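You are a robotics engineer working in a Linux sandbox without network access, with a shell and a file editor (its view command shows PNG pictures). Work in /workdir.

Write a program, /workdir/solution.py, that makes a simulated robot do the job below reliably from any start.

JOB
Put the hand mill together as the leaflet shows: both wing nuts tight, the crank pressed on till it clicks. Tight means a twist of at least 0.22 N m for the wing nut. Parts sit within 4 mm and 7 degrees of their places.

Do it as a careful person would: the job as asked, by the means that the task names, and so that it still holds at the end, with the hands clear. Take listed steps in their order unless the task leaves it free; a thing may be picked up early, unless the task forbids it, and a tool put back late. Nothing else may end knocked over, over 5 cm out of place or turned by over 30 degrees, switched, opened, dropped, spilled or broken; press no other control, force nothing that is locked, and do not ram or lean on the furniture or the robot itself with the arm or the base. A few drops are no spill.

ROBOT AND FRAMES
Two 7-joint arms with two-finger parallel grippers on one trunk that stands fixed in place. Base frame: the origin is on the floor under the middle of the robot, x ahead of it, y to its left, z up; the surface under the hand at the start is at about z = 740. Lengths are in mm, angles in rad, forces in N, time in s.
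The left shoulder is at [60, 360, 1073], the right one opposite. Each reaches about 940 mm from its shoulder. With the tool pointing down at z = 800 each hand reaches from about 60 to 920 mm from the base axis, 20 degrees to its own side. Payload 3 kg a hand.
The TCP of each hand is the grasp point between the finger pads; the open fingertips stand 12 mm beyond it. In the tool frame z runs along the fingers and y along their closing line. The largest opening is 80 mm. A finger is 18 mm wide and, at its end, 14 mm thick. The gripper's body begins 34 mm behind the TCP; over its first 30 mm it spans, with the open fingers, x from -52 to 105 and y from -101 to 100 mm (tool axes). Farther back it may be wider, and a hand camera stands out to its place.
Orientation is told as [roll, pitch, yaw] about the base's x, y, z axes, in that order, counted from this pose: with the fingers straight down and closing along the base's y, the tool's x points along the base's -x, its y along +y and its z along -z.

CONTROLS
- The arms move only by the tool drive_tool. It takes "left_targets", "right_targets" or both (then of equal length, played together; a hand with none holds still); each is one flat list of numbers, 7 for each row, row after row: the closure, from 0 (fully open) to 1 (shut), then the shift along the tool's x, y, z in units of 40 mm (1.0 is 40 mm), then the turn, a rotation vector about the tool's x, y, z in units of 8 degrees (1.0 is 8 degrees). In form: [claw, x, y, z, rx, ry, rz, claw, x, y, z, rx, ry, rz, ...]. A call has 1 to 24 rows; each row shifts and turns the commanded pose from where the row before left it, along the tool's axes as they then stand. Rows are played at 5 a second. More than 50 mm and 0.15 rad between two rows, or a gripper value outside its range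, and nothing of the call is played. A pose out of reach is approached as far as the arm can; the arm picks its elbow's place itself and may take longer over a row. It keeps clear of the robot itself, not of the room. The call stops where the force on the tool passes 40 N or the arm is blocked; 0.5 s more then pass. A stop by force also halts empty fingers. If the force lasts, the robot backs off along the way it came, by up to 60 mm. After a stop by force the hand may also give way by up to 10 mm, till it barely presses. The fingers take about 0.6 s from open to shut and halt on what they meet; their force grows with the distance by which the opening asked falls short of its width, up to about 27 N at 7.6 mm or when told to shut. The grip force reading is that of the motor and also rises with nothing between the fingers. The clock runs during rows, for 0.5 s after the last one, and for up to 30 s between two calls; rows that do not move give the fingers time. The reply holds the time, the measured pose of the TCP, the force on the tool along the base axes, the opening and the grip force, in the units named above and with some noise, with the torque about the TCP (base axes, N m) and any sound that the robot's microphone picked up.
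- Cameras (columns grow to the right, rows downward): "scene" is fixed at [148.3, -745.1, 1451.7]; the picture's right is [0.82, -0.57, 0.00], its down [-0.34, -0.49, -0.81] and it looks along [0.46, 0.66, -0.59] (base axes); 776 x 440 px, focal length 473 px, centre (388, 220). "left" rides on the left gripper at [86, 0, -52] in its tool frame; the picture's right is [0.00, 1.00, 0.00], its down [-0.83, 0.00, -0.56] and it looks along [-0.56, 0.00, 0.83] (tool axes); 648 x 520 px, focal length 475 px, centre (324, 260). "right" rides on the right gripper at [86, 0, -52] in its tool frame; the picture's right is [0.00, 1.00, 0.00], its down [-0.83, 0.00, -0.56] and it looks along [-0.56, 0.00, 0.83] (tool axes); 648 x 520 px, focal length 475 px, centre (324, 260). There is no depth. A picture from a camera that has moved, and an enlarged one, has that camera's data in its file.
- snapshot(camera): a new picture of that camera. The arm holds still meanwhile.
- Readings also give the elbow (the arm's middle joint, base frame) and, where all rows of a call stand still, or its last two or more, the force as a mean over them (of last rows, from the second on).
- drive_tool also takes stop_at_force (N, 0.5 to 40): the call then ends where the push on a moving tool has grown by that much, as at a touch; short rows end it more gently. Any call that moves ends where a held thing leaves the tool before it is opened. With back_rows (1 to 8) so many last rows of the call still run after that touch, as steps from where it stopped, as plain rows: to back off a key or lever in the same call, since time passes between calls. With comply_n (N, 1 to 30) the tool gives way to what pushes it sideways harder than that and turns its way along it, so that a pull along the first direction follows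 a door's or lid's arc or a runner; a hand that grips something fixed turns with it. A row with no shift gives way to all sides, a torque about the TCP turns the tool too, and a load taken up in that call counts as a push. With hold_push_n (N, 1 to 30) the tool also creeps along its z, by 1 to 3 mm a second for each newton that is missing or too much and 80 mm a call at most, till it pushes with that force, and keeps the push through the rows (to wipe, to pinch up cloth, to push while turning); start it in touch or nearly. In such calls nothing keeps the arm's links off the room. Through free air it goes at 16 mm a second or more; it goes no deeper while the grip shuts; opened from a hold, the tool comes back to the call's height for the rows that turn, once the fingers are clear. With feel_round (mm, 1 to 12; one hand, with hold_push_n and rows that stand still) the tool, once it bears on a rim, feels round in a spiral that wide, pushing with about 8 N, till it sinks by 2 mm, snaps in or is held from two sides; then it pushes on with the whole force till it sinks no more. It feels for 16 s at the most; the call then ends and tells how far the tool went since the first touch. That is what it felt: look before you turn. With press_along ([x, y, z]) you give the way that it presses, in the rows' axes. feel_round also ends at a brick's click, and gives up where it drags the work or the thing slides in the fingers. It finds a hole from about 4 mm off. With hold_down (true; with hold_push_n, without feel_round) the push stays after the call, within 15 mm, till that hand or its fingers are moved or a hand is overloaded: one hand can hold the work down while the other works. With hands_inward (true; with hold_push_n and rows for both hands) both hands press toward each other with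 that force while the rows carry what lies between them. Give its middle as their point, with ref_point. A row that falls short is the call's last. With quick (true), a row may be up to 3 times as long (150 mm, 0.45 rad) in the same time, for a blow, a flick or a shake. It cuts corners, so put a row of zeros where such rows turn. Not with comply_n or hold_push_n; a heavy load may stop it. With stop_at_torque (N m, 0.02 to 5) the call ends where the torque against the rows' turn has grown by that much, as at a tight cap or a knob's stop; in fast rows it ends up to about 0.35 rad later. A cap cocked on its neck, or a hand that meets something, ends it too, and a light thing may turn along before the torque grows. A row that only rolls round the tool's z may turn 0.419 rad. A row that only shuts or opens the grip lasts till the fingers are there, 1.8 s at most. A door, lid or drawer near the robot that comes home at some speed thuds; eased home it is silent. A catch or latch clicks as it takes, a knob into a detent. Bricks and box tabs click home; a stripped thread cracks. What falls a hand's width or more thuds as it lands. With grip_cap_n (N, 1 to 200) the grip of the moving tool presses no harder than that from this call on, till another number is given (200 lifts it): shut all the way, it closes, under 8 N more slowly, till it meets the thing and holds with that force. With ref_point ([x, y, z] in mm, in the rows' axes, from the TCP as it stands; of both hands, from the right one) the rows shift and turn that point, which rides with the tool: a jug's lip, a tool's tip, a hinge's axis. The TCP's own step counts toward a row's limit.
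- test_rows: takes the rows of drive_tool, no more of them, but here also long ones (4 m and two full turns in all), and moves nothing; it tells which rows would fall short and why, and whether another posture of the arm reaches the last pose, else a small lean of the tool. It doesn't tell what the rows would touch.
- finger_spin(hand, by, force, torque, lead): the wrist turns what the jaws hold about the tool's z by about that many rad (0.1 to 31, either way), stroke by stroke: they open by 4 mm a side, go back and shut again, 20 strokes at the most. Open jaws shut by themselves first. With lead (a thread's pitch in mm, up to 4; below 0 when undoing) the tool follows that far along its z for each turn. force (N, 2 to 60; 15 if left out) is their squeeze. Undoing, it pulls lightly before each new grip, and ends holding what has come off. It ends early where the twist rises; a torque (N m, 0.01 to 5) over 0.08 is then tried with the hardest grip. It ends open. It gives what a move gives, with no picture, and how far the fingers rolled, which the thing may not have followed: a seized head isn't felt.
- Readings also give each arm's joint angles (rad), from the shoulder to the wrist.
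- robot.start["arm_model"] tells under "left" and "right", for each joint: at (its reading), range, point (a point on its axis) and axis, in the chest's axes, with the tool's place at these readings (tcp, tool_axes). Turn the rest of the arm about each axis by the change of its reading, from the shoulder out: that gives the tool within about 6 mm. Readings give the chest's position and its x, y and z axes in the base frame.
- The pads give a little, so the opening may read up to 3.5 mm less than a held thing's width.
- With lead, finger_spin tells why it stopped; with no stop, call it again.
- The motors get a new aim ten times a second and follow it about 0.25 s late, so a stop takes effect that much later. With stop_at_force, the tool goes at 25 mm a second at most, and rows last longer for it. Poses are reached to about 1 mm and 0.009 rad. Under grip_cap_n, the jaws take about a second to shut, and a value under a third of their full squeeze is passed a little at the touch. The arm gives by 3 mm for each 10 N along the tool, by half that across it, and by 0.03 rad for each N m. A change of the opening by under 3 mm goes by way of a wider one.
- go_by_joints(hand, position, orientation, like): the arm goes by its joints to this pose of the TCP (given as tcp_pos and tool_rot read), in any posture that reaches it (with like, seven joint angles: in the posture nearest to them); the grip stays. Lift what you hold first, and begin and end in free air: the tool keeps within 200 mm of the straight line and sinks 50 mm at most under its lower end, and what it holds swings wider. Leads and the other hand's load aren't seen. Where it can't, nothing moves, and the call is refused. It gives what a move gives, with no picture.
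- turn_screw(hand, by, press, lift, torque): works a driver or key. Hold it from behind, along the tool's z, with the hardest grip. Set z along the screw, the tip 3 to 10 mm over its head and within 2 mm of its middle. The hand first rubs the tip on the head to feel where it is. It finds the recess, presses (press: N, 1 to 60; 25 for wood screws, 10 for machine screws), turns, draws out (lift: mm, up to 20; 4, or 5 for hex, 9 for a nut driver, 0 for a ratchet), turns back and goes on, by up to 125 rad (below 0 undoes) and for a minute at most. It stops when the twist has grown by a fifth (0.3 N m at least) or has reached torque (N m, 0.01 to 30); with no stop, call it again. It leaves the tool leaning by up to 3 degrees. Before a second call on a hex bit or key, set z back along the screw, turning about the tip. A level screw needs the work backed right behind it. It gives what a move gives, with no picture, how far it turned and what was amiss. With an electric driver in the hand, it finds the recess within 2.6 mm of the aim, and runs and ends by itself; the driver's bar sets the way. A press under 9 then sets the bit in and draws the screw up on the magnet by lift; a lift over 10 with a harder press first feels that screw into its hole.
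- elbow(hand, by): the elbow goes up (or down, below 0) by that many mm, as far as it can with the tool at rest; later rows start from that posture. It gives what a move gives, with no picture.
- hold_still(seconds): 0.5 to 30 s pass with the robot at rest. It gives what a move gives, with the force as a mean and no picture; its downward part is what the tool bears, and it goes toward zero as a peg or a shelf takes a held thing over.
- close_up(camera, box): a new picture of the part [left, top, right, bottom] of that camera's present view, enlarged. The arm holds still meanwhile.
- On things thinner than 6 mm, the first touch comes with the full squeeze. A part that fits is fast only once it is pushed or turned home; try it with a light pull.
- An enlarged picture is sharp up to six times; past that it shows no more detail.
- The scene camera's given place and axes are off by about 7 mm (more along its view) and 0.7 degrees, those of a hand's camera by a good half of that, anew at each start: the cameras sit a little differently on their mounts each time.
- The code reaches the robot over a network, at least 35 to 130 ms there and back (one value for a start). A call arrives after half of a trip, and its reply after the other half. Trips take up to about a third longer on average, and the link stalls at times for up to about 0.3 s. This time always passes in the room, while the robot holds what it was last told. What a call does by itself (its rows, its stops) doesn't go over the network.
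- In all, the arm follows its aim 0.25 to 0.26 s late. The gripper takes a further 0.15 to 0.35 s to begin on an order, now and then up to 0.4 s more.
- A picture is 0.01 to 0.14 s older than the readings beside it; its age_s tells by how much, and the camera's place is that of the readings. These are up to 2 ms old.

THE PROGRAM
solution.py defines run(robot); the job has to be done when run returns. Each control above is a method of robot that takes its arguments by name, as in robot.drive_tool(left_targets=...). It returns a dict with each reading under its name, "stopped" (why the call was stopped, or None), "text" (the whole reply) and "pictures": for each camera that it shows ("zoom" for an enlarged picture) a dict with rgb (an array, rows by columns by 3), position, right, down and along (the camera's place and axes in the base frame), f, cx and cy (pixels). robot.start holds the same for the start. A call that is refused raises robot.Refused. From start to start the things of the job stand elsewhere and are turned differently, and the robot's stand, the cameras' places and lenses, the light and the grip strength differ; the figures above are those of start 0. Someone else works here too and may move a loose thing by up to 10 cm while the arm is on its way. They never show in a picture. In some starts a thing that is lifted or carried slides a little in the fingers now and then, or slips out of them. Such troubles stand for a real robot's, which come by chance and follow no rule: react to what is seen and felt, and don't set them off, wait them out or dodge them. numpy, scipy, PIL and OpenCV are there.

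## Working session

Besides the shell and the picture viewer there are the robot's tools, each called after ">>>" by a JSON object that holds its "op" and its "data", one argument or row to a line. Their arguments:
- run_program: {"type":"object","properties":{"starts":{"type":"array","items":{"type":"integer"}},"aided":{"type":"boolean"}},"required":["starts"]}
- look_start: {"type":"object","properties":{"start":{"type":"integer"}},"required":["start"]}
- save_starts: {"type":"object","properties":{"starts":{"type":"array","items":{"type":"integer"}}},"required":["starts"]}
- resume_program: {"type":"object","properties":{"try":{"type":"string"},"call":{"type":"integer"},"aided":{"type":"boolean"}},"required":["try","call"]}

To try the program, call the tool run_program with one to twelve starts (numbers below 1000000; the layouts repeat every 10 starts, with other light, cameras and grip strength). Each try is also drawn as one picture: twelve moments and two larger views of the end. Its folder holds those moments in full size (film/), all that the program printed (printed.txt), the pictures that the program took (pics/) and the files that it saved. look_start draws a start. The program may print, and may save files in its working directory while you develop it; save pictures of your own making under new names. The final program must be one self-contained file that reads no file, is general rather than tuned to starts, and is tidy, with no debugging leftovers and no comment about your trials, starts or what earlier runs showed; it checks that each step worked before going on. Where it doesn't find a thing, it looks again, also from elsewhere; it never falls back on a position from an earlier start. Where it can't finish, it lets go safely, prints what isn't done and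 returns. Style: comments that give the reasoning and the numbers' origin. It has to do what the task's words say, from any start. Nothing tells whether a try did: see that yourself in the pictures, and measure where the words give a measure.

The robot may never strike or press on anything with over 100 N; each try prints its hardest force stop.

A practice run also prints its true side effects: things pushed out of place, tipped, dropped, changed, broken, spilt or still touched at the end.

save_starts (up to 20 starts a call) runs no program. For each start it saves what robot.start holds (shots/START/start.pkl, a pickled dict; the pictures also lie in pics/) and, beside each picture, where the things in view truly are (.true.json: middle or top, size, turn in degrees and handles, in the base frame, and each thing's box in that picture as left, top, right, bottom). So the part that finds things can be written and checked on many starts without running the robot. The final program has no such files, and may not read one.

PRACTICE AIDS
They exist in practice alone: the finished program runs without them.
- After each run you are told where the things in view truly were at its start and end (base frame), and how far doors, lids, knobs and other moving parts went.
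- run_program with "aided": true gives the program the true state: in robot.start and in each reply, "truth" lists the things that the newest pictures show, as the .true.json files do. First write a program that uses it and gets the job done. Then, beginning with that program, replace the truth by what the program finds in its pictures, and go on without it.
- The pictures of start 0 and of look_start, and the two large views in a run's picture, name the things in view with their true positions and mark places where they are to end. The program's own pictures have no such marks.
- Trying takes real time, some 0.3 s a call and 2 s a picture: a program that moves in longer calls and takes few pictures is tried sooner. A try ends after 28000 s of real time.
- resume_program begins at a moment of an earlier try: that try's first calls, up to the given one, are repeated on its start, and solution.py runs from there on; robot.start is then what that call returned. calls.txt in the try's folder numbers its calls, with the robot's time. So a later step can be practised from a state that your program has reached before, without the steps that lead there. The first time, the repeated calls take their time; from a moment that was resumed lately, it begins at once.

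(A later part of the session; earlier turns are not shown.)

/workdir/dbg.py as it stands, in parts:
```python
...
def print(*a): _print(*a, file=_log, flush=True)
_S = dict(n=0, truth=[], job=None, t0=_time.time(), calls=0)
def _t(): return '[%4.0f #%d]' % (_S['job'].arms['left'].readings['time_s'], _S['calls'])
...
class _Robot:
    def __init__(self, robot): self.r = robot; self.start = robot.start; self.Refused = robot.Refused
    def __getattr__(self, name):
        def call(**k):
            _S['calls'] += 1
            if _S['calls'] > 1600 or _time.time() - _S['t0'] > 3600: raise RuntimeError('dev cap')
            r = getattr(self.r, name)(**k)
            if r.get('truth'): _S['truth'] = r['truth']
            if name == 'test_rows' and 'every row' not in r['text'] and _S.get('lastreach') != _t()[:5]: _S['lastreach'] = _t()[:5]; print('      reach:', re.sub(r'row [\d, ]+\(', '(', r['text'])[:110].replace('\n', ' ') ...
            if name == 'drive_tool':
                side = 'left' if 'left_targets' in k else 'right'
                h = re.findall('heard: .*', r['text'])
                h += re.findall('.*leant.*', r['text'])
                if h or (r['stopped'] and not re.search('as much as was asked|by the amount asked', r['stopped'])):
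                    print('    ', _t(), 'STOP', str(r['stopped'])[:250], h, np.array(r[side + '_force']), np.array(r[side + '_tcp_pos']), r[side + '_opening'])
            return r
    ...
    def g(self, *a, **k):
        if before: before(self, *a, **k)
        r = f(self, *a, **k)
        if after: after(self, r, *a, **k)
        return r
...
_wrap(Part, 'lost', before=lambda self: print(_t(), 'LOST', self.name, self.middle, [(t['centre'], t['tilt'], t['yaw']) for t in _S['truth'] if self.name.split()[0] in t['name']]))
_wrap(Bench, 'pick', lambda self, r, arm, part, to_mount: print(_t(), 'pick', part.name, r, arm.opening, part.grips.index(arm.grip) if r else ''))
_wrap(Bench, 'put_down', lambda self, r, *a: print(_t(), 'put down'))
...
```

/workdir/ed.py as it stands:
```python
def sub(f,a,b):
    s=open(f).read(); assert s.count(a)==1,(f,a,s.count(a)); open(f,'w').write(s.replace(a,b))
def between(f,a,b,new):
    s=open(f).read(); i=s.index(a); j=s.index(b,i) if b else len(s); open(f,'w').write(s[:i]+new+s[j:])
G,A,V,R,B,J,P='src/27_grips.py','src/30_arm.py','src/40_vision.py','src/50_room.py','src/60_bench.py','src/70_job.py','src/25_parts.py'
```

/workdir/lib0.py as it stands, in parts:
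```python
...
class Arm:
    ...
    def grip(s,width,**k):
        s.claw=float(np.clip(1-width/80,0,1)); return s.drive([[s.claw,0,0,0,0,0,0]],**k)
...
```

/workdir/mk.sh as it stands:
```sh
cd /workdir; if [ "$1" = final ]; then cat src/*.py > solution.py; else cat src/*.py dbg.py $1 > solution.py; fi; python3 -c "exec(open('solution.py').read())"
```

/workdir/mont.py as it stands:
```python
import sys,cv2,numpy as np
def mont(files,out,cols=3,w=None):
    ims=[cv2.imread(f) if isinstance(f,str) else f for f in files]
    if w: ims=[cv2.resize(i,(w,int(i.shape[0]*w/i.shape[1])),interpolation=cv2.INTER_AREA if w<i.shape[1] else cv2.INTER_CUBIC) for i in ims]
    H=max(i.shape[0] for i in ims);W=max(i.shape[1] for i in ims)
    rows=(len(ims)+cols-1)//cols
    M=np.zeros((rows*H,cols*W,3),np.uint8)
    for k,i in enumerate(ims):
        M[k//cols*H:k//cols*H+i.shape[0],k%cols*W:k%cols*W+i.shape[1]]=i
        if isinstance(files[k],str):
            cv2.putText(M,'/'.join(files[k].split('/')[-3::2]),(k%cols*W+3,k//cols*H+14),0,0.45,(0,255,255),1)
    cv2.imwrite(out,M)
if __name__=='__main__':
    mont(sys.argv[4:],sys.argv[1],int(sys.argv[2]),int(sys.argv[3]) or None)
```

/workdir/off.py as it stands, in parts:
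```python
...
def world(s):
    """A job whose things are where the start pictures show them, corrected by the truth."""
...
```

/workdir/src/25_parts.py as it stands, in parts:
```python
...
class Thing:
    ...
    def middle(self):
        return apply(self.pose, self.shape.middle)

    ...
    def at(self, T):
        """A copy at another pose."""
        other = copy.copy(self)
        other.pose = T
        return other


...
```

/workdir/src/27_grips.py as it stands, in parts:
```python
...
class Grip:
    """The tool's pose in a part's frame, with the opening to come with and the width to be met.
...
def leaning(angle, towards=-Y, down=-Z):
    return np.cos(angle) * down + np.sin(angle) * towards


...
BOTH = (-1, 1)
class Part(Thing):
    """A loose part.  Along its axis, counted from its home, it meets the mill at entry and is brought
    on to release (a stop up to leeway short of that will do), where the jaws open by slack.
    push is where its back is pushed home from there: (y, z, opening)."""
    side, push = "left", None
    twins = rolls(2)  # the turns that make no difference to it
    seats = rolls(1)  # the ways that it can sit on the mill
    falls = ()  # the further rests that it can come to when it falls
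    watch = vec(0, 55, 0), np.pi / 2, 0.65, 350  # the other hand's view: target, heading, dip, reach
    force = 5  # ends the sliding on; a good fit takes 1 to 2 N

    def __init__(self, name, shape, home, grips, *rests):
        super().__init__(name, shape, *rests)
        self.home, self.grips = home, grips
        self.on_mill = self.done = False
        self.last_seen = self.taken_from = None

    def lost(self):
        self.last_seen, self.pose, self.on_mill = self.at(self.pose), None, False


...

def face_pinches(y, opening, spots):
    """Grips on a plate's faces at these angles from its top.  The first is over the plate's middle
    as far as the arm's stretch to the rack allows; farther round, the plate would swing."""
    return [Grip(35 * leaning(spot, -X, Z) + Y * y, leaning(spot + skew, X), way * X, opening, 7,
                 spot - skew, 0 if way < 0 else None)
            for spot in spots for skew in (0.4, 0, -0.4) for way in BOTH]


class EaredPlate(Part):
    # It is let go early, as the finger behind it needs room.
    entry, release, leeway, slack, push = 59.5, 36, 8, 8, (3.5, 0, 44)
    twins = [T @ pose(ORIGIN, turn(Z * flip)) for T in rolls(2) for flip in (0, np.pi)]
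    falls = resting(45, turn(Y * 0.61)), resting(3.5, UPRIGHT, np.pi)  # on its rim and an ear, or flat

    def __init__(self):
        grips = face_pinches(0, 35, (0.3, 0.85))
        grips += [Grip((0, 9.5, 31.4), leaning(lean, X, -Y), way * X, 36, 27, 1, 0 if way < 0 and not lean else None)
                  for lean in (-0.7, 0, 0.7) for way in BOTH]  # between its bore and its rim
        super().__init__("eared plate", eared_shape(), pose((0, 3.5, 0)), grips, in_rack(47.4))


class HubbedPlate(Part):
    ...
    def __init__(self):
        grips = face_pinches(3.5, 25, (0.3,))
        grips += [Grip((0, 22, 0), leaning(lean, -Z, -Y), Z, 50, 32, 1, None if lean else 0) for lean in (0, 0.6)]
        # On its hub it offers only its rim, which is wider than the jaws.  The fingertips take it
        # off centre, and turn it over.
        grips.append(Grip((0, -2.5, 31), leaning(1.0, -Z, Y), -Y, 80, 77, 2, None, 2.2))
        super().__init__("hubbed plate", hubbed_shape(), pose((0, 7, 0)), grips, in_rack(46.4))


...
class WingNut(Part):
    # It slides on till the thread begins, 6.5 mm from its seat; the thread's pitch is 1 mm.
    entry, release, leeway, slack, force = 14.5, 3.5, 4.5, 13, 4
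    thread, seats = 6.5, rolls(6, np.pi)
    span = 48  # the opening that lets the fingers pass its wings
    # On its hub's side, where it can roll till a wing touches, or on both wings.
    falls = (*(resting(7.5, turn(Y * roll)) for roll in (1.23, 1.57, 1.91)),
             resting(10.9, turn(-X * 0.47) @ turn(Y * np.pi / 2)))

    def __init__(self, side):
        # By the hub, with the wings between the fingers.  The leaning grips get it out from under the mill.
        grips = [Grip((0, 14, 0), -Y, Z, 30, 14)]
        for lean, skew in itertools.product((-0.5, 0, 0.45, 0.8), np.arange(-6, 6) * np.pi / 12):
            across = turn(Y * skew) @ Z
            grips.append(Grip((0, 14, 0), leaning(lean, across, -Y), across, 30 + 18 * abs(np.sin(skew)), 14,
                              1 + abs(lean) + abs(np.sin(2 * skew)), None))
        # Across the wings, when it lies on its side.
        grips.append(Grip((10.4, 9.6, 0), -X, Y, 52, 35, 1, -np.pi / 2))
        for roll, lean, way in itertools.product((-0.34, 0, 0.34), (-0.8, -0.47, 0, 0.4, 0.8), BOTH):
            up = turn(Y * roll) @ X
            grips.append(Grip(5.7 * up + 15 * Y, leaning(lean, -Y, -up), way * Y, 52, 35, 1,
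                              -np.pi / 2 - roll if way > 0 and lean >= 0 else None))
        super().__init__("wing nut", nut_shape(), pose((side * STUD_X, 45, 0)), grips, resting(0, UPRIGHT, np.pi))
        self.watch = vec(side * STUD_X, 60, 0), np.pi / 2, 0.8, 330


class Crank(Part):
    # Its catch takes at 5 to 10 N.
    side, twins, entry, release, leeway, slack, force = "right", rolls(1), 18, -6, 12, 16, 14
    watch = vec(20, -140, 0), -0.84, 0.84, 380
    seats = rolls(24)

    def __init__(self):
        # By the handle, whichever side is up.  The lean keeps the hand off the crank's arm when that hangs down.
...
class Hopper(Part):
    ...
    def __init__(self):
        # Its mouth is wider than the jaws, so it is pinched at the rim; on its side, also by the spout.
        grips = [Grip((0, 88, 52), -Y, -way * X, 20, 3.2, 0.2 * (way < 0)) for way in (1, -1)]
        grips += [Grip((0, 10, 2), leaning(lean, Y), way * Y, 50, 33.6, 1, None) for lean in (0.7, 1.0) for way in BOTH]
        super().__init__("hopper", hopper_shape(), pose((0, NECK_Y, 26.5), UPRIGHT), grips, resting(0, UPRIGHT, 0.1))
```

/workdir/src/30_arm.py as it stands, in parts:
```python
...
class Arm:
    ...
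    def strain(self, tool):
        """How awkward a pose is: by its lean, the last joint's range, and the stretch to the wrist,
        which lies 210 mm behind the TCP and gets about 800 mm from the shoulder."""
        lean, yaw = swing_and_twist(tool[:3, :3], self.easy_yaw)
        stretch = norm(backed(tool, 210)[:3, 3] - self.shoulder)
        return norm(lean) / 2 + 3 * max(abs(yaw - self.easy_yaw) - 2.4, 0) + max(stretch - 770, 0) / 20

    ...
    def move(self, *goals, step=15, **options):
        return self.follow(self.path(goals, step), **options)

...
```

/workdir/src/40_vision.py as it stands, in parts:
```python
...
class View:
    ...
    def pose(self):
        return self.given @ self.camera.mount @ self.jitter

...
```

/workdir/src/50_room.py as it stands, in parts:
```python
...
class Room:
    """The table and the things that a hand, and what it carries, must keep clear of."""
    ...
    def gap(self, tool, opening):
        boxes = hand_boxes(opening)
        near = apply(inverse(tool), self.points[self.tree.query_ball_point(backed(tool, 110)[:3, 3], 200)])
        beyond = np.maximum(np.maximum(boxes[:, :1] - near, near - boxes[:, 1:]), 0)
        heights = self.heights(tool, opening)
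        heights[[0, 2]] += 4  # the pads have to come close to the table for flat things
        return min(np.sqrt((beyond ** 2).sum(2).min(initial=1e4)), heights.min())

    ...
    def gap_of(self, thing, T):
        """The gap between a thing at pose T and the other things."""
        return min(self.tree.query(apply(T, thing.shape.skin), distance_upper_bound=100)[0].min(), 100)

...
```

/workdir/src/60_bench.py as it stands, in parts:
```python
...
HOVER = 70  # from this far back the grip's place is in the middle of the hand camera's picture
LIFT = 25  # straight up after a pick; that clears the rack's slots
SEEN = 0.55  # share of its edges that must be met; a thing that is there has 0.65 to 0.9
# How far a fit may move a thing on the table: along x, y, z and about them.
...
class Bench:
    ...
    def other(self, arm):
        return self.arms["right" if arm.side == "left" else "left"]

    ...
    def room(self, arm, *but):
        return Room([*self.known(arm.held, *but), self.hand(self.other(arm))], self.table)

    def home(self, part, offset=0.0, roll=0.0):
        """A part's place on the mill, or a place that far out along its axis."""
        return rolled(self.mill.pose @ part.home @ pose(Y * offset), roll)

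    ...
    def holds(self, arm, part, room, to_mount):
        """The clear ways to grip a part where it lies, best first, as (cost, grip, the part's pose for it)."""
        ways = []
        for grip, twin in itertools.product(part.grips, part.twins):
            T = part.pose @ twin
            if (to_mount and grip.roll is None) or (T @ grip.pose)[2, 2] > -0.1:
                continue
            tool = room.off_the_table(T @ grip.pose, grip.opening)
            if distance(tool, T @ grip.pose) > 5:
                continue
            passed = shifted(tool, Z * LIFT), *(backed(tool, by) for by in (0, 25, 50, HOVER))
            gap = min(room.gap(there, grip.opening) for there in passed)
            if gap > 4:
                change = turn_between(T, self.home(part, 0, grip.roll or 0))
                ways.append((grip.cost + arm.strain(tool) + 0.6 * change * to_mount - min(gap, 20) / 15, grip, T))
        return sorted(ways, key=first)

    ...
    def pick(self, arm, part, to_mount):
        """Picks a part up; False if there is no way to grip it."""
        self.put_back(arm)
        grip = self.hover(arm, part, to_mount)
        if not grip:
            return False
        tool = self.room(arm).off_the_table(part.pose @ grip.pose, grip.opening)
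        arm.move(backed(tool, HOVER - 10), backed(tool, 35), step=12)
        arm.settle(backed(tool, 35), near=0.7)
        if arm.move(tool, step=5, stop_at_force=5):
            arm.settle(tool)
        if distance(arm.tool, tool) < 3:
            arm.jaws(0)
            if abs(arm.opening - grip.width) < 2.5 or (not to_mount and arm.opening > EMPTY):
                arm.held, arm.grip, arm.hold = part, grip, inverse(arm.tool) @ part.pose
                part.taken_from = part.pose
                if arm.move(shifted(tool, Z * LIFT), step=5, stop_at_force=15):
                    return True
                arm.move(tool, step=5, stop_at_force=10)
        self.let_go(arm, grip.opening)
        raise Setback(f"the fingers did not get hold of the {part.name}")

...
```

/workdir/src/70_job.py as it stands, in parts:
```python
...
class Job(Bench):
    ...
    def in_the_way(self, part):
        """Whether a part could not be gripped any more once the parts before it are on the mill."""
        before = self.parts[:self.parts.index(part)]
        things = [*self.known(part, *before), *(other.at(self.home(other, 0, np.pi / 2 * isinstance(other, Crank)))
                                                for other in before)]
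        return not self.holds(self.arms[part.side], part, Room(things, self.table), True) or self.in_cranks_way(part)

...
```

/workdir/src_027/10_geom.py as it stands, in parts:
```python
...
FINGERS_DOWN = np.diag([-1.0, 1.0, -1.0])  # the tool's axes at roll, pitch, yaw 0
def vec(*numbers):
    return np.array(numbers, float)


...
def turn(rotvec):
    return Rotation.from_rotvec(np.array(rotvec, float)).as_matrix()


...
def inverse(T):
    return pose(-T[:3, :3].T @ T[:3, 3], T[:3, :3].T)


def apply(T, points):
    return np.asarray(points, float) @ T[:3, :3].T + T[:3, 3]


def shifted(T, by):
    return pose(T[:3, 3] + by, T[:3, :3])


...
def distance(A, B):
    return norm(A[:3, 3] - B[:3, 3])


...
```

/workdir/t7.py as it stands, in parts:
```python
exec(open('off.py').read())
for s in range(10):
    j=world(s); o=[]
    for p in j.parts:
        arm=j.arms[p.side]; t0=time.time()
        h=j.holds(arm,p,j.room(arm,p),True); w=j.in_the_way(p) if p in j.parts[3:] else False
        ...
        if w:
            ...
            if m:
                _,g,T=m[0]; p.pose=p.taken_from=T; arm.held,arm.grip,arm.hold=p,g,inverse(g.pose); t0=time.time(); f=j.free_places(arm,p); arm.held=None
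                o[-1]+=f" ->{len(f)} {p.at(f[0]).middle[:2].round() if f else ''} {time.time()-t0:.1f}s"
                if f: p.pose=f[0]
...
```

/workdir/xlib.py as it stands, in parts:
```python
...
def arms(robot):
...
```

View /workdir/m.jpg

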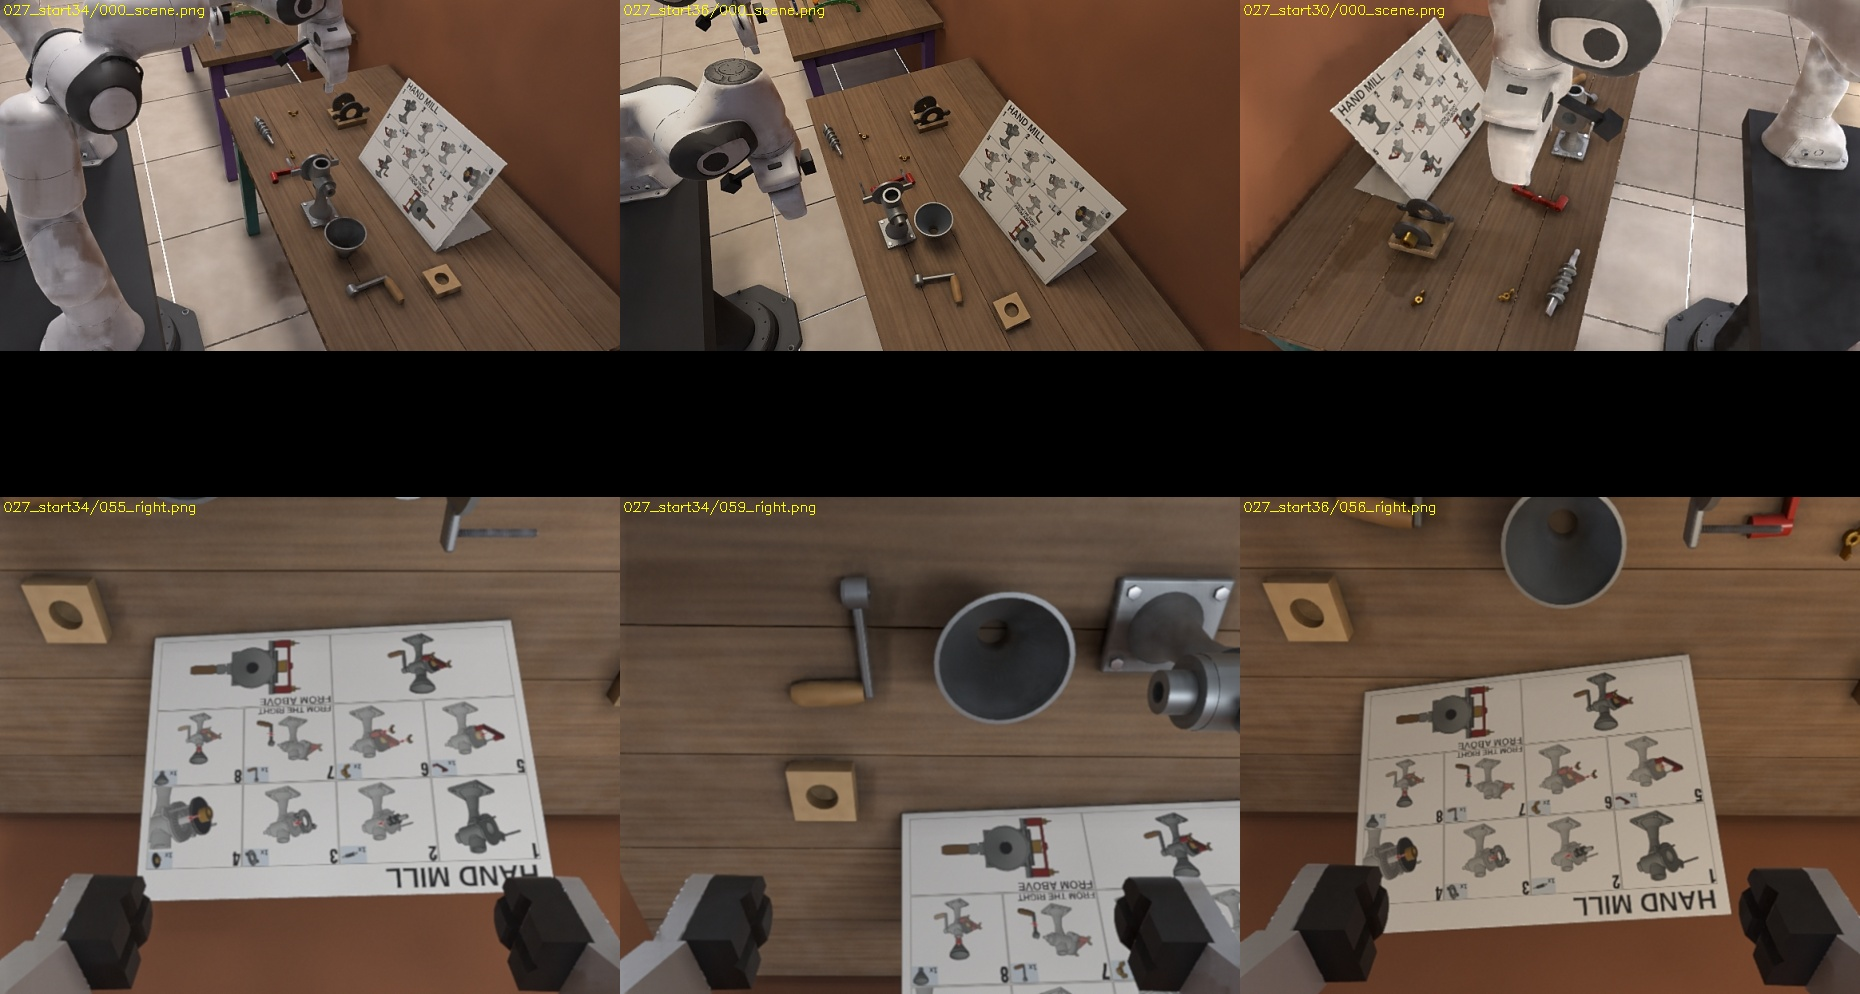

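```bash
cd /workdir && sed -i 's/arm.held,arm.grip,arm.hold=p,g,inverse(g.pose)/arm.held,arm.grip,arm.hold=p,g,inverse(j.room(arm).off_the_table(T@g.pose,g.opening))@T/' t7.py && python3 t7.py | grep WAY; cat > t9.py <<'E'
exec(open('off.py').read())
for s in (1,7,9):
    j=world(s); arm=j.arms['left']
    for p in j.parts[4:6]:
      for LIFT in (0,10,25):
        print(s,p.middle-j.mill.pose[:3,3],LIFT,[(p.grips.index(g),round(c,1)) for c,g,T in j.holds(arm,p,j.room(arm,p),False)][:8])
E
python3 t9.py
```

```text
1 auger:3/g1; eared:7/g0*t0; hubbe:24/g0*t0; bridg:5/g0; wing :1/g0; wing :0/g- WAY(0); crank:0/g- WAY(11) ->76 [ 610. -500.] 0.3s; hoppe:48/g0
4 auger:3/g1; eared:10/g0*t0; hubbe:24/g0*t0; bridg:6/g0; wing :7/g0; wing :7/g0; crank:1/g1; hoppe:34/g0 WAY(34) ->80 [ 610. -620.] 2.3s
7 auger:3/g1; eared:10/g0*t0; hubbe:24/g0*t0; bridg:6/g0; wing :5/g0; wing :2/g79 WAY(14) ->22 [730. 300.] 0.9s; crank:1/g1; hoppe:34/g0
9 auger:3/g1; eared:10/g0*t0; hubbe:24/g0*t0; bridg:6/g0; wing :3/g59 WAY(7) ->40 [730. 400.] 1.4s; wing :4/g0; crank:1/g1; hoppe:31/g0
1 [ 130.  335. -129.] 0 [(0, np.float64(-0.4)), (19, np.float64(0.6)), (18, np.float64(1.1)), (20, np.float64(1.1)), (21, np.float64(1.4)), (23, np.float64(1.5)), (21, np.float64(1.5)), (31, np.float64(1.6))]
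1 [ 130.  335. -129.] 10 [(0, np.float64(-0.4)), (19, np.float64(0.6)), (18, np.float64(1.1)), (20, np.float64(1.1)), (21, np.float64(1.4)), (23, np.float64(1.5)), (21, np.float64(1.5)), (31, np.float64(1.6))]
1 [ 130.  335. -129.] 25 [(0, np.float64(-0.4)), (19, np.float64(0.6)), (18, np.float64(1.1)), (20, np.float64(1.1)), (21, np.float64(1.4)), (23, np.float64(1.5)), (21, np.float64(1.5)), (31, np.float64(1.6))]
1 [ -44.   70. -129.] 0 [(11, np.float64(2.3))]
1 [ -44.   70. -129.] 10 [(11, np.float64(2.3))]
1 [ -44.   70. -129.] 25 []
7 [ 117.  433. -129.] 0 [(0, np.float64(-0.4)), (0, np.float64(-0.4)), (19, np.float64(0.6)), (19, np.float64(0.6)), (13, np.float64(0.6)), (13, np.float64(0.7)), (79, np.float64(1.0)), (18, np.float64(1.1))]
7 [ 117.  433. -129.] 10 [(0, np.float64(-0.4)), (0, np.float64(-0.4)), (19, np.float64(0.6)), (19, np.float64(0.6)), (13, np.float64(0.6)), (13, np.float64(0.7)), (79, np.float64(1.0)), (18, np.float64(1.1))]
7 [ 117.  433. -129.] 25 [(0, np.float64(-0.4)), (0, np.float64(-0.4)), (19, np.float64(0.6)), (19, np.float64(0.6)), (13, np.float64(0.6)), (13, np.float64(0.7)), (79, np.float64(1.0)), (18, np.float64(1.1))]
7 [ -64.   90. -129.] 0 [(79, np.float64(1.0)), (69, np.float64(1.4)), (1, np.float64(1.4)), (25, np.float64(1.6)), (26, np.float64(1.8)), (8, np.float64(1.9)), (2, np.float64(1.9)), (12, np.float64(1.9))]
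7 [ -64.   90. -129.] 10 [(79, np.float64(1.0)), (69, np.float64(1.4)), (1, np.float64(1.4)), (25, np.float64(1.6)), (26, np.float64(1.8)), (8, np.float64(1.9)), (2, np.float64(1.9)), (12, np.float64(1.9))]
7 [ -64.   90. -129.] 25 [(79, np.float64(1.0)), (69, np.float64(1.4)), (1, np.float64(1.4)), (25, np.float64(1.6)), (26, np.float64(1.8)), (8, np.float64(1.9)), (2, np.float64(1.9)), (12, np.float64(1.9))]
9 [  -4.   49. -129.] 0 [(59, np.float64(1.5)), (69, np.float64(2.5)), (47, np.float64(2.7)), (46, np.float64(2.9)), (48, np.float64(3.0)), (79, np.float64(3.0)), (37, np.float64(3.3)), (39, np.float64(4.2))]
9 [  -4.   49. -129.] 10 [(59, np.float64(1.5)), (69, np.float64(2.5)), (47, np.float64(2.7)), (48, np.float64(3.0)), (79, np.float64(3.0)), (37, np.float64(3.3)), (38, np.float64(4.6))]
9 [  -4.   49. -129.] 25 [(59, np.float64(1.5)), (69, np.float64(2.5)), (47, np.float64(2.7)), (48, np.float64(3.0)), (79, np.float64(3.0)), (37, np.float64(3.3)), (38, np.float64(4.6))]
9 [ 170.  245. -129.] 0 [(0, np.float64(-0.0)), (19, np.float64(1.0)), (69, np.float64(1.0)), (79, np.float64(1.0)), (18, np.float64(1.1)), (20, np.float64(1.1)), (25, np.float64(1.3)), (31, np.float64(1.3))]
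9 [ 170.  245. -129.] 10 [(0, np.float64(-0.0)), (19, np.float64(1.0)), (69, np.float64(1.0)), (79, np.float64(1.0)), (18, np.float64(1.1)), (20, np.float64(1.1)), (25, np.float64(1.3)), (31, np.float64(1.3))]
9 [ 170.  245. -129.] 25 [(0, np.float64(-0.0)), (19, np.float64(1.0)), (69, np.float64(1.0)), (79, np.float64(1.0)), (18, np.float64(1.1)), (20, np.float64(1.1)), (25, np.float64(1.3)), (31, np.float64(1.3))]
```

```bash
cd /workdir && python3 - <<'E'
from ed import *
sub(B,"LIFT = 25  # straight up after a pick; that clears the rack's slots\n","")
sub(B,"shifted(tool, Z * LIFT), *(backed","shifted(tool, Z * part.lift), *(backed")
sub(B,"arm.move(shifted(tool, Z * LIFT), step=5","arm.move(shifted(tool, Z * part.lift), step=5")
sub(G,'''    force = 5  # ends''','''    lift = 25  # straight up after a pick; that clears the rack's slots
    force = 5  # ends''')
sub(G,'''    entry, release, leeway, slack, force = 14.5, 3.5, 4.5, 13, 4
''','''    entry, release, leeway, slack, lift, force = 14.5, 3.5, 4.5, 13, 10, 4
''')
E
cat > t9.py <<'E'
exec(open('off.py').read())
rng=np.random.default_rng(0)
for k in (0,1,2,3,5,6,7):
    for r in range(5):
        res=[]; bad=[]
        for n in range(30):
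            j=world(n%10); p=j.parts[k]; rests=(*p.rests,*p.falls)
            if r>=len(rests) or (k in (1,2) and r==0): break
            for q in j.parts[:k]: q.pose=j.home(q,0,np.pi/2*isinstance(q,Crank)); q.on_mill=q.done=True
            for q in j.parts[k+1:]:
                if j.in_the_way(q): q.pose=None
            arm=j.arms[p.side]; room=j.room(arm,p); rest,per=rests[r]
            while True:
                xy=(rng.uniform(-90,90),rng.uniform(20,150),-140) if k<6 else (rng.uniform(-60,150),rng.uniform(-250,60),-140)
                T=pose(apply(j.mill.pose,xy),turn(Z*rng.uniform(0,7)))@shifted(rest,-apply(rest,p.shape.middle)*(1,1,0))
                if room.gap_of(p,T)>5: break
            p.pose=T
            ok=lambda a,m:[1 for c,g,T in j.holds(a,p,j.room(a,p),m) if a.strain(T@g.pose)<2]
            res.append(2 if ok(arm,True) else 1 if ok(arm,False) or ok(j.other(arm),False) else 0)
            if not res[-1]: bad.append((*np.round(xy[:2]).astype(int).tolist(),))
        if res: print(p.name,r,'direct',res.count(2),'move',res.count(1),'none',res.count(0),bad)
E
time python3 t9.py
```

```text
auger 0 direct 11 move 5 none 14 [(34, 71), (70, 50), (14, 59), (-15, 115), (58, 82), (11, 54), (-38, 96), (27, 56), (80, 36), (89, 61), (65, 52), (31, 61), (60, 70), (-77, 82)]
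eared plate 1 direct 15 move 3 none 12 [(80, 46), (-44, 29), (14, 45), (41, 31), (4, 75), (45, 31), (-19, 46), (88, 54), (-59, 96), (-24, 95), (19, 45), (-25, 95)]
eared plate 2 direct 3 move 9 none 18 [(-21, 94), (-88, 58), (-87, 35), (79, 66), (71, 49), (48, 62), (79, 92), (74, 59), (12, 66), (-44, 60), (59, 72), (51, 58), (0, 63), (12, 59), (-81, 49), (88, 52), (90, 30), (86, 95)]
hubbed plate 1 direct 0 move 19 none 11 [(-33, 27), (81, 67), (56, 31), (52, 29), (31, 113), (29, 47), (73, 21), (46, 87), (85, 94), (61, 83), (78, 132)]
hubbed plate 2 direct 8 move 0 none 22 [(6, 81), (-69, 49), (-58, 63), (-68, 68), (-45, 58), (-70, 75), (33, 56), (-79, 93), (-13, 74), (-87, 70), (82, 47), (-60, 62), (-7, 91), (85, 36), (-80, 110), (-72, 54), (-82, 43), (-40, 87), (-75, 62), (44, 113), (63, 75), (6, 63)]
hubbed plate 3 direct 21 move 7 none 2 [(-5, 41), (28, 60)]
bridge 0 direct 14 move 12 none 4 [(28, 42), (9, 32), (-41, 45), (10, 47)]
wing nut 0 direct 11 move 10 none 9 [(57, 38), (44, 46), (-12, 29), (-33, 30), (-19, 35), (-5, 38), (-74, 67), (-14, 43), (40, 29)]
wing nut 1 direct 7 move 7 none 16 [(-76, 59), (-14, 41), (-18, 39), (76, 51), (-60, 31), (-82, 78), (39, 72), (47, 109), (19, 129), (29, 128), (-7, 57), (59, 52), (81, 125), (64, 64), (48, 67), (53, 77)]
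wing nut 2 direct 4 move 7 none 19 [(-65, 31), (-64, 52), (-37, 32), (68, 24), (80, 87), (-87, 38), (-80, 25), (77, 73), (-78, 26), (-49, 66), (-6, 141), (-23, 85), (-5, 31), (17, 132), (-25, 56), (83, 76), (-63, 80), (-68, 90), (54, 110)]
wing nut 3 direct 6 move 6 none 18 [(47, 64), (-10, 31), (61, 44), (86, 30), (-11, 83), (33, 71), (66, 31), (9, 131), (89, 64), (-5, 56), (28, 37), (56, 38), (90, 53), (-20, 29), (13, 65), (-17, 55), (77, 29), (24, 59)]
wing nut 4 direct 5 move 0 none 25 [(58, 35), (-69, 122), (19, 72), (-58, 127), (18, 109), (-68, 41), (-4, 65), (71, 53), (-33, 54), (-47, 64), (-11, 89), (-85, 135), (0, 33), (31, 51), (-5, 139), (44, 81), (72, 97), (-55, 30), (-57, 61), (57, 59), (6, 112), (67, 70), (-60, 38), (-13, 90), (-39, 84)]
crank 0 direct 8 move 3 none 19 [(51, -152), (107, 22), (94, -139), (146, -17), (58, -157), (-57, 31), (118, -97), (104, -140), (107, 38), (116, -8), (77, -71), (22, -95), (89, -106), (-8, -194), (116, -5), (148, -223), (104, -191), (55, -69), (143, -229)]
crank 1 direct 4 move 8 none 18 [(143, 45), (72, 24), (56, -205), (143, -87), (134, -129), (133, -10), (40, 12), (15, -175), (34, -147), (87, -246), (59, -160), (101, 57), (105, 39), (26, -109), (144, 5), (116, -62), (89, -195), (76, -175)]
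hopper 0 direct 23 move 0 none 7 [(11, 54), (75, 45), (93, 5), (56, 60), (63, 37), (57, 46), (77, -1)]
hopper 1 direct 8 move 3 none 19 [(64, -217), (148, -230), (146, -43), (88, -167), (-54, -174), (131, -210), (150, 24), (126, -58), (136, -82), (92, -239), (122, -2), (109, -114), (122, -150), (48, -212), (44, 39), (143, -51), (64, 29), (140, 11), (140, 11)]
real	6m36.307s
user	5m49.473s
sys	0m26.247s
```

```bash
cd /workdir && python3 - <<'E'
from ed import *
between(G,'''        # By the hub, with the wings between''','''        super().__init__("wing nut"''','''        # By the hub, with the wings between the fingers; or across the wings, when it lies on its side.
        grips = [Grip((0, 14, 0), -Y, Z, 30, 14), Grip((10.4, 9.6, 0), -X, Y, 52, 35, 1, -np.pi / 2)]
        for roll, lean in itertools.product((-0.34, 0, 0.34), (0, 0.4)):
            up = turn(Y * roll) @ X
            grips.append(Grip(5.7 * up + 15 * Y, leaning(lean, -Y, -up), Y, 52, 35, 1, -np.pi / 2 - roll))
''')
sub(G,'''0.8, 330

''','''0.8, 330

    def grips_as_it_lies(self):
        """It is small enough to be taken from any side, as it must be from under the mill."""
        back, place = inverse(self.pose), vec(*self.middle[:2], self.bottom + 14)
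        ways = [turn(Z * yaw) @ turn(Y * lean) @ FINGERS_DOWN
                for yaw in np.arange(24) * np.pi / 12 for lean in (-0.8, -0.45, 0, 0.5)]
        return self.grips + [Grip(apply(back, place), *(back[:3, :3] @ axes).T[[2, 0]], 46, 0, 1, None) for axes in ways]

''')
sub(G,'''    def lost(self):''','''    def grips_as_it_lies(self):
        return self.grips

    def lost(self):''')
between(B,'''        for grip, twin in itertools.product(part.grips, part.twins):''','''            tool = room.off_the_table''','''        for grip, twin in itertools.product(part.grips_as_it_lies(), part.twins):
            T = part.pose @ twin
            if (to_mount and grip.roll is None) or (T @ grip.pose)[2, 2] > -0.1:
                continue
''')
sub('dbg.py',"part.grips.index(arm.grip) if r else ''","(part.grips + [arm.grip]).index(arm.grip) if r else ''")
E
cat > t9.py <<'E'
exec(open('off.py').read())
rng=np.random.default_rng(0)
# part, rest, centre, sigma, yaw, yaw sigma
cases=[(0,0,(0,190),30,0,.5),(1,1,(0,78),8,0,.15),(1,2,(20,90),40,0,3),(2,1,(0,130),35,0,3),(2,2,(0,90),35,0,3),(3,0,(0,100),15,0,.3),
 (4,0,(-60,86),45,0,3),(4,1,(-60,86),45,0,3),(5,1,(60,86),45,0,3),(5,4,(60,86),45,0,3),(6,1,(42,-190),15,np.pi,.2),(7,1,(90,-80),90,0,3)]
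for k,r,c,sg,yaw,ys in [cases[int(i)] for i in sys.argv[1:]] or cases:
        res=[]; bad=[]; t0=time.time()
        for n in range(20):
            j=world((0,2,3,5,6,8)[n%6]); p=j.parts[k]; rests=(*p.rests,*p.falls)
            for q in j.parts[:k]: q.pose=j.home(q,0,np.pi/2*isinstance(q,Crank)); q.on_mill=q.done=True
            arm=j.arms[p.side]; room=j.room(arm,p); rest,per=rests[r]
            for _ in range(200):
                xy=(*rng.normal(c,sg),-140)
                T=pose(apply(j.mill.pose,xy),turn(Z*rng.normal(yaw,ys)))@shifted(rest,-apply(rest,p.shape.middle)*(1,1,0))
                if room.gap_of(p,T)>4 and xy[0]>-125: break
            else: continue
            p.pose=T
            ok=lambda a,m,*b:[1 for c,g,T in j.holds(a,p,j.room(a,p,*b),m) if a.strain(T@g.pose)<2]
            res.append(2 if ok(arm,True) else 1 if ok(arm,False) or ok(j.other(arm),False) else 3 if any(ok(arm,False,q) for q in j.parts[k+1:] if distance(q.pose,T)<250) else 0)
            if not res[-1]: bad.append((*np.round(xy[:2]).astype(int).tolist(),))
        print(p.name,r,'direct',res.count(2),'move',res.count(1),'neighbour',res.count(3),'none',res.count(0),bad,'%.0fs'%(time.time()-t0),flush=True)
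E
export OMP_NUM_THREADS=1; python3 t9.py 0 1 2 3 4 5 & python3 t9.py 6 7 8 9 10 11; wait
```

```text
auger 0 direct 17 move 3 neighbour 0 none 0 [] 2s
eared plate 1 direct 0 move 0 neighbour 0 none 20 [(-3, 98), (-2, 47), (4, 92), (1, 72), (-6, 75), (0, 72), (2, 73), (-6, 59), (4, 90), (1, 85), (-6, 64), (-14, 75), (-11, 78), (-6, 63), (13, 88), (-2, 86), (-20, 75), (4, 79), (-1, 80), (-10, 64)] 14s
eared plate 2 direct 3 move 6 neighbour 4 none 7 [(-52, 71), (-8, 55), (-82, 76), (33, 79), (-22, 63), (-16, 75), (102, 57)] 5s
hubbed plate 1 direct 0 move 19 neighbour 1 none 0 [] 5s
wing nut 0 direct 3 move 13 neighbour 0 none 4 [(-55, 62), (1, 56), (7, 29), (-29, 33)] 43s
wing nut 1 direct 7 move 8 neighbour 0 none 5 [(-15, 58), (-2, 52), (-53, 60), (-67, 38), (-29, 52)] 22s
hubbed plate 2 direct 2 move 0 neighbour 0 none 18 [(8, 99), (-64, 82), (-45, 64), (-55, 66), (94, 75), (-29, 104), (-23, 82), (-42, 92), (-6, 54), (-78, 49), (9, 57), (-42, 72), (-28, 67), (-31, 65), (-40, 78), (-49, 94), (-19, 59), (-67, 78)] 39s
bridge 0 direct 19 move 0 neighbour 0 none 1 [(4, 70)] 5s
wing nut 1 direct 5 move 11 neighbour 0 none 4 [(14, 39), (55, 50), (106, -1), (51, 39)] 21s
wing nut 4 direct 4 move 10 neighbour 0 none 6 [(134, 28), (2, 65), (60, 61), (39, 41), (3, 33), (108, 45)] 19s
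crank 1 direct 4 move 4 neighbour 12 none 0 [] 10s
hopper 1 direct 6 move 0 neighbour 0 none 14 [(163, -98), (124, -183), (115, -7), (100, -8), (122, -43), (176, -113), (138, 16), (76, -49), (-14, -203), (73, -140), (133, 60), (28, -233), (246, -66), (84, -129)] 12s
```

```bash
cd /workdir && python3 - <<'E'
from ed import *
between(G,'def face_pinches','class EaredPlate','''def face_pinch(y, spot, lean, way, opening):
    """A grip on a plate's faces, that far round from its top.  The hand has to lean to stretch
    to the rack, but the farther the spot is from the top, the more the plate is apt to swing."""
    return Grip((34 + 4 * spot) * leaning(spot, -X, Z) + Y * y, leaning(lean, X), way * X, opening, 7,
                spot - 0.3 + abs(lean - 0.7), 0 if way < 0 else None)


''')
sub(G,'''        grips = face_pinches(0, 35, (0.3, 0.85))
        grips += [Grip((0, 9.5, 31.4), leaning(lean, X, -Y), way * X, 36, 27, 1, 0 if way < 0 and not lean else None)
                  for lean in (-0.7, 0, 0.7) for way in BOTH]  # between its bore and its rim
''','''        grips = [face_pinch(0, spot, lean, way, 35) for way in BOTH
                 for spot, lean in ((0.3, 0.7), (0.3, 0.3), (0.3, -0.1), (0.95, 0.55), (0.95, 1.2))]
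        for spot, lean in itertools.product((0, -0.5, 0.5, -1, 1), (0, -0.45, -0.75, 0.5)):  # between bore and rim
            out, round_ = turn(Y * spot) @ Z, turn(Y * spot) @ X
            grips.append(Grip(31.4 * out + 10 * Y, leaning(lean, round_, -Y), round_, 36, 27, 1, None if lean else np.pi))
''')
sub(G,'''        grips = face_pinches(3.5, 25, (0.3,))
        grips += [Grip((0, 22, 0), leaning(lean, -Z, -Y), Z, 50, 32, 1, None if lean else 0) for lean in (0, 0.6)]
''','''        grips = [face_pinch(3.5, 0.3, 0.7, way, 25) for way in BOTH]
        grips += [Grip((0, 23, 0), leaning(lean, Z, -Y), Z, 50, 32, 1, None if lean else 0) for lean in (0, -0.5, 0.55)]
''')
sub(G,'''        grips += [Grip((0, 10, 2), leaning(lean, Y), way * Y, 50, 33.6, 1, None) for lean in (0.7, 1.0) for way in BOTH]
''','''        grips += [Grip((0, 8, 6), leaning(lean, Y), way * Y, 50, 33.6, 1, None) for lean, way in ((0.1, -1), (0.45, 1))]
        grips += [Grip((0, 90, 52), leaning(side * 0.6, X, -Y), way * X, 20, 3.2, 2, None) for side in BOTH for way in BOTH]
''')
E
cat > t10.py <<'E'
exec(open('off.py').read())
j=world(0)
for p in j.parts:
    r=Room([p.at(np.eye(4))],-1e4)
    bx=lambda g:r.gap(g.pose,g.opening)
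    print(p.name,' '.join('%d:%.0f'%(i,bx(g)) for i,g in enumerate(p.grips) if bx(g)<3.5))
E
python3 t10.py; sed -i 's/(1,1,(0,78),8,0,.15)/(1,1,(0,78),8,0,.15),(1,1,(0,78),8,np.pi,.15)/' t9.py; export OMP_NUM_THREADS=1; python3 t9.py 1 2 3 &  python3 t9.py 5 12; wait
```

```text
auger 3:1 4:0 9:2 10:0 11:0 12:0 13:0 14:0 15:0 21:0 22:0
eared plate 11:1 12:3 13:1 15:1 16:3 17:1 19:1 20:3 21:1 23:1 24:3 25:1 27:3 28:3 29:1
hubbed plate 3:2 4:2 5:1
bridge 1:2 2:1 4:2 5:1 6:1 7:2 8:2 9:0 10:0 11:1 12:2 13:2 14:0 15:0 16:1 17:2 18:2 19:0 20:0 21:1 22:2 23:2 24:0 25:0 26:0 31:0 32:0 39:0 40:0 45:0
wing nut 
wing nut 
crank 2:0 6:0 7:0 11:0 12:0 16:0 17:0 21:0 22:0 26:0 27:0 31:0 32:0 36:0 37:0 41:0
hopper 
eared plate 1 direct 0 move 19 neighbour 1 none 0 [] 7s
eared plate 1 direct 0 move 17 neighbour 3 none 0 [] 7s
eared plate 2 direct 3 move 10 neighbour 3 none 4 [(-8, 55), (-22, 63), (-16, 75), (102, 57)] 12s
hubbed plate 2 direct 2 move 8 neighbour 2 none 8 [(-44, 68), (48, 67), (35, 68), (-46, 67), (45, 64), (-45, 73), (37, 58), (-47, 56)] 49s
hopper 1 direct 11 move 3 neighbour 0 none 6 [(198, -23), (127, -104), (106, -152), (176, -90), (101, -138), (163, -47)] 12s
```

```bash
cd /workdir && python3 - <<'E'
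from ed import *
sub(G,'''        self.home, self.grips = home, grips
''','''        itself = Room([self.at(np.eye(4))], -np.inf)
        self.home, self.grips = home, [grip for grip in grips if itself.gap(grip.pose, grip.opening) > 0.5]
''')
sub(B,'''            gap = min(room.gap(there, grip.opening) for there in passed)
            if gap > 4:
''','''            gaps = list(itertools.takewhile(lambda gap: gap > 4, (room.gap(there, grip.opening) for there in passed)))
            if len(gaps) == len(passed):
''')
sub(B,'- min(gap, 20) / 15, grip, T))','- min(*gaps, 20) / 15, grip, T))')
E
cat > slips.py <<'E'

# dev: the test itself opens the fingers once for some parts, to practise the recoveries
_getattr = _Robot.__getattr__
def _ga(self, name):
    call = _getattr(self, name)
    if name != 'drive_tool': return call
    def drive(**k):
        j = _S['job']
        if 'rng' not in _S:
            _S['rng'] = rng = np.random.default_rng(int(self.start['pictures']['left']['rgb'].sum()))
            _S['when'] = {i: rng.uniform(1, 22) for i in range(8) if rng.random() < ODDS[i]}; _S['since'] = {}
            print('slips', _S['when'])
        key = 'left_targets' if 'left_targets' in k else 'right_targets'; arm = j.arms[key[:-8]]
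        if arm.held and not arm.held.on_mill and j.parts.index(arm.held) in _S['when']:
            i = j.parts.index(arm.held); now = arm.readings['time_s']; t = now - _S['since'].setdefault(i, now)
            n = len(k[key]) // 7
            if t + 0.2 * n + 0.5 > _S['when'][i]:
                m = int(np.clip((_S['when'].pop(i) - t) / 0.2, 1, n))
                r = call(**{**k, key: k[key][:7 * m]})
                c = 1 - min(r[arm.side + '_opening'] + 10, 80) / 80
                call(**{key: [c, 0, 0, 0, 0, 0, 0] * 6})
                r = call(**{key: [1, 0, 0, 0, 0, 0, 0]})
                print(_t(), 'LET SLIP', arm.held.name, r[arm.side + '_tcp_pos'], r[arm.side + '_opening'])
                return r
        return call(**k)
    return drive
_Robot.__getattr__ = _ga
E
(cat slips.py; echo "ODDS=[.3,.5,.8,.2,.5,.5,.2,.7]") > x.py; sed -i "s/_S\['calls'\] > 1600 or _time.time() - _S\['t0'\] > 3600/_S['calls'] > 2000 or _time.time() - _S['t0'] > 4200/" dbg.py; sh mk.sh x.py && python3 t7.py | head -3
```

```text
0 auger:3/g1; eared:6/g0*t0; hubbe:6/g0*t0; bridg:6/g0; wing :2/g0; wing :2/g0; crank:1/g1; hoppe:48/g0
1 auger:3/g1; eared:6/g0*t0; hubbe:8/g0*t0; bridg:5/g0; wing :1/g0; wing :0/g- WAY(6) ->34 [610.  80.] 0.6s; crank:0/g- WAY(9) ->76 [ 610. -500.] 0.2s; hoppe:48/g0
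2 auger:3/g1; eared:8/g0*t0; hubbe:7/g0*t0; bridg:4/g1; wing :0/g- WAY(78) ->73 [730. 220.] 1.1s; wing :1/g0; crank:1/g1; hoppe:48/g0
```

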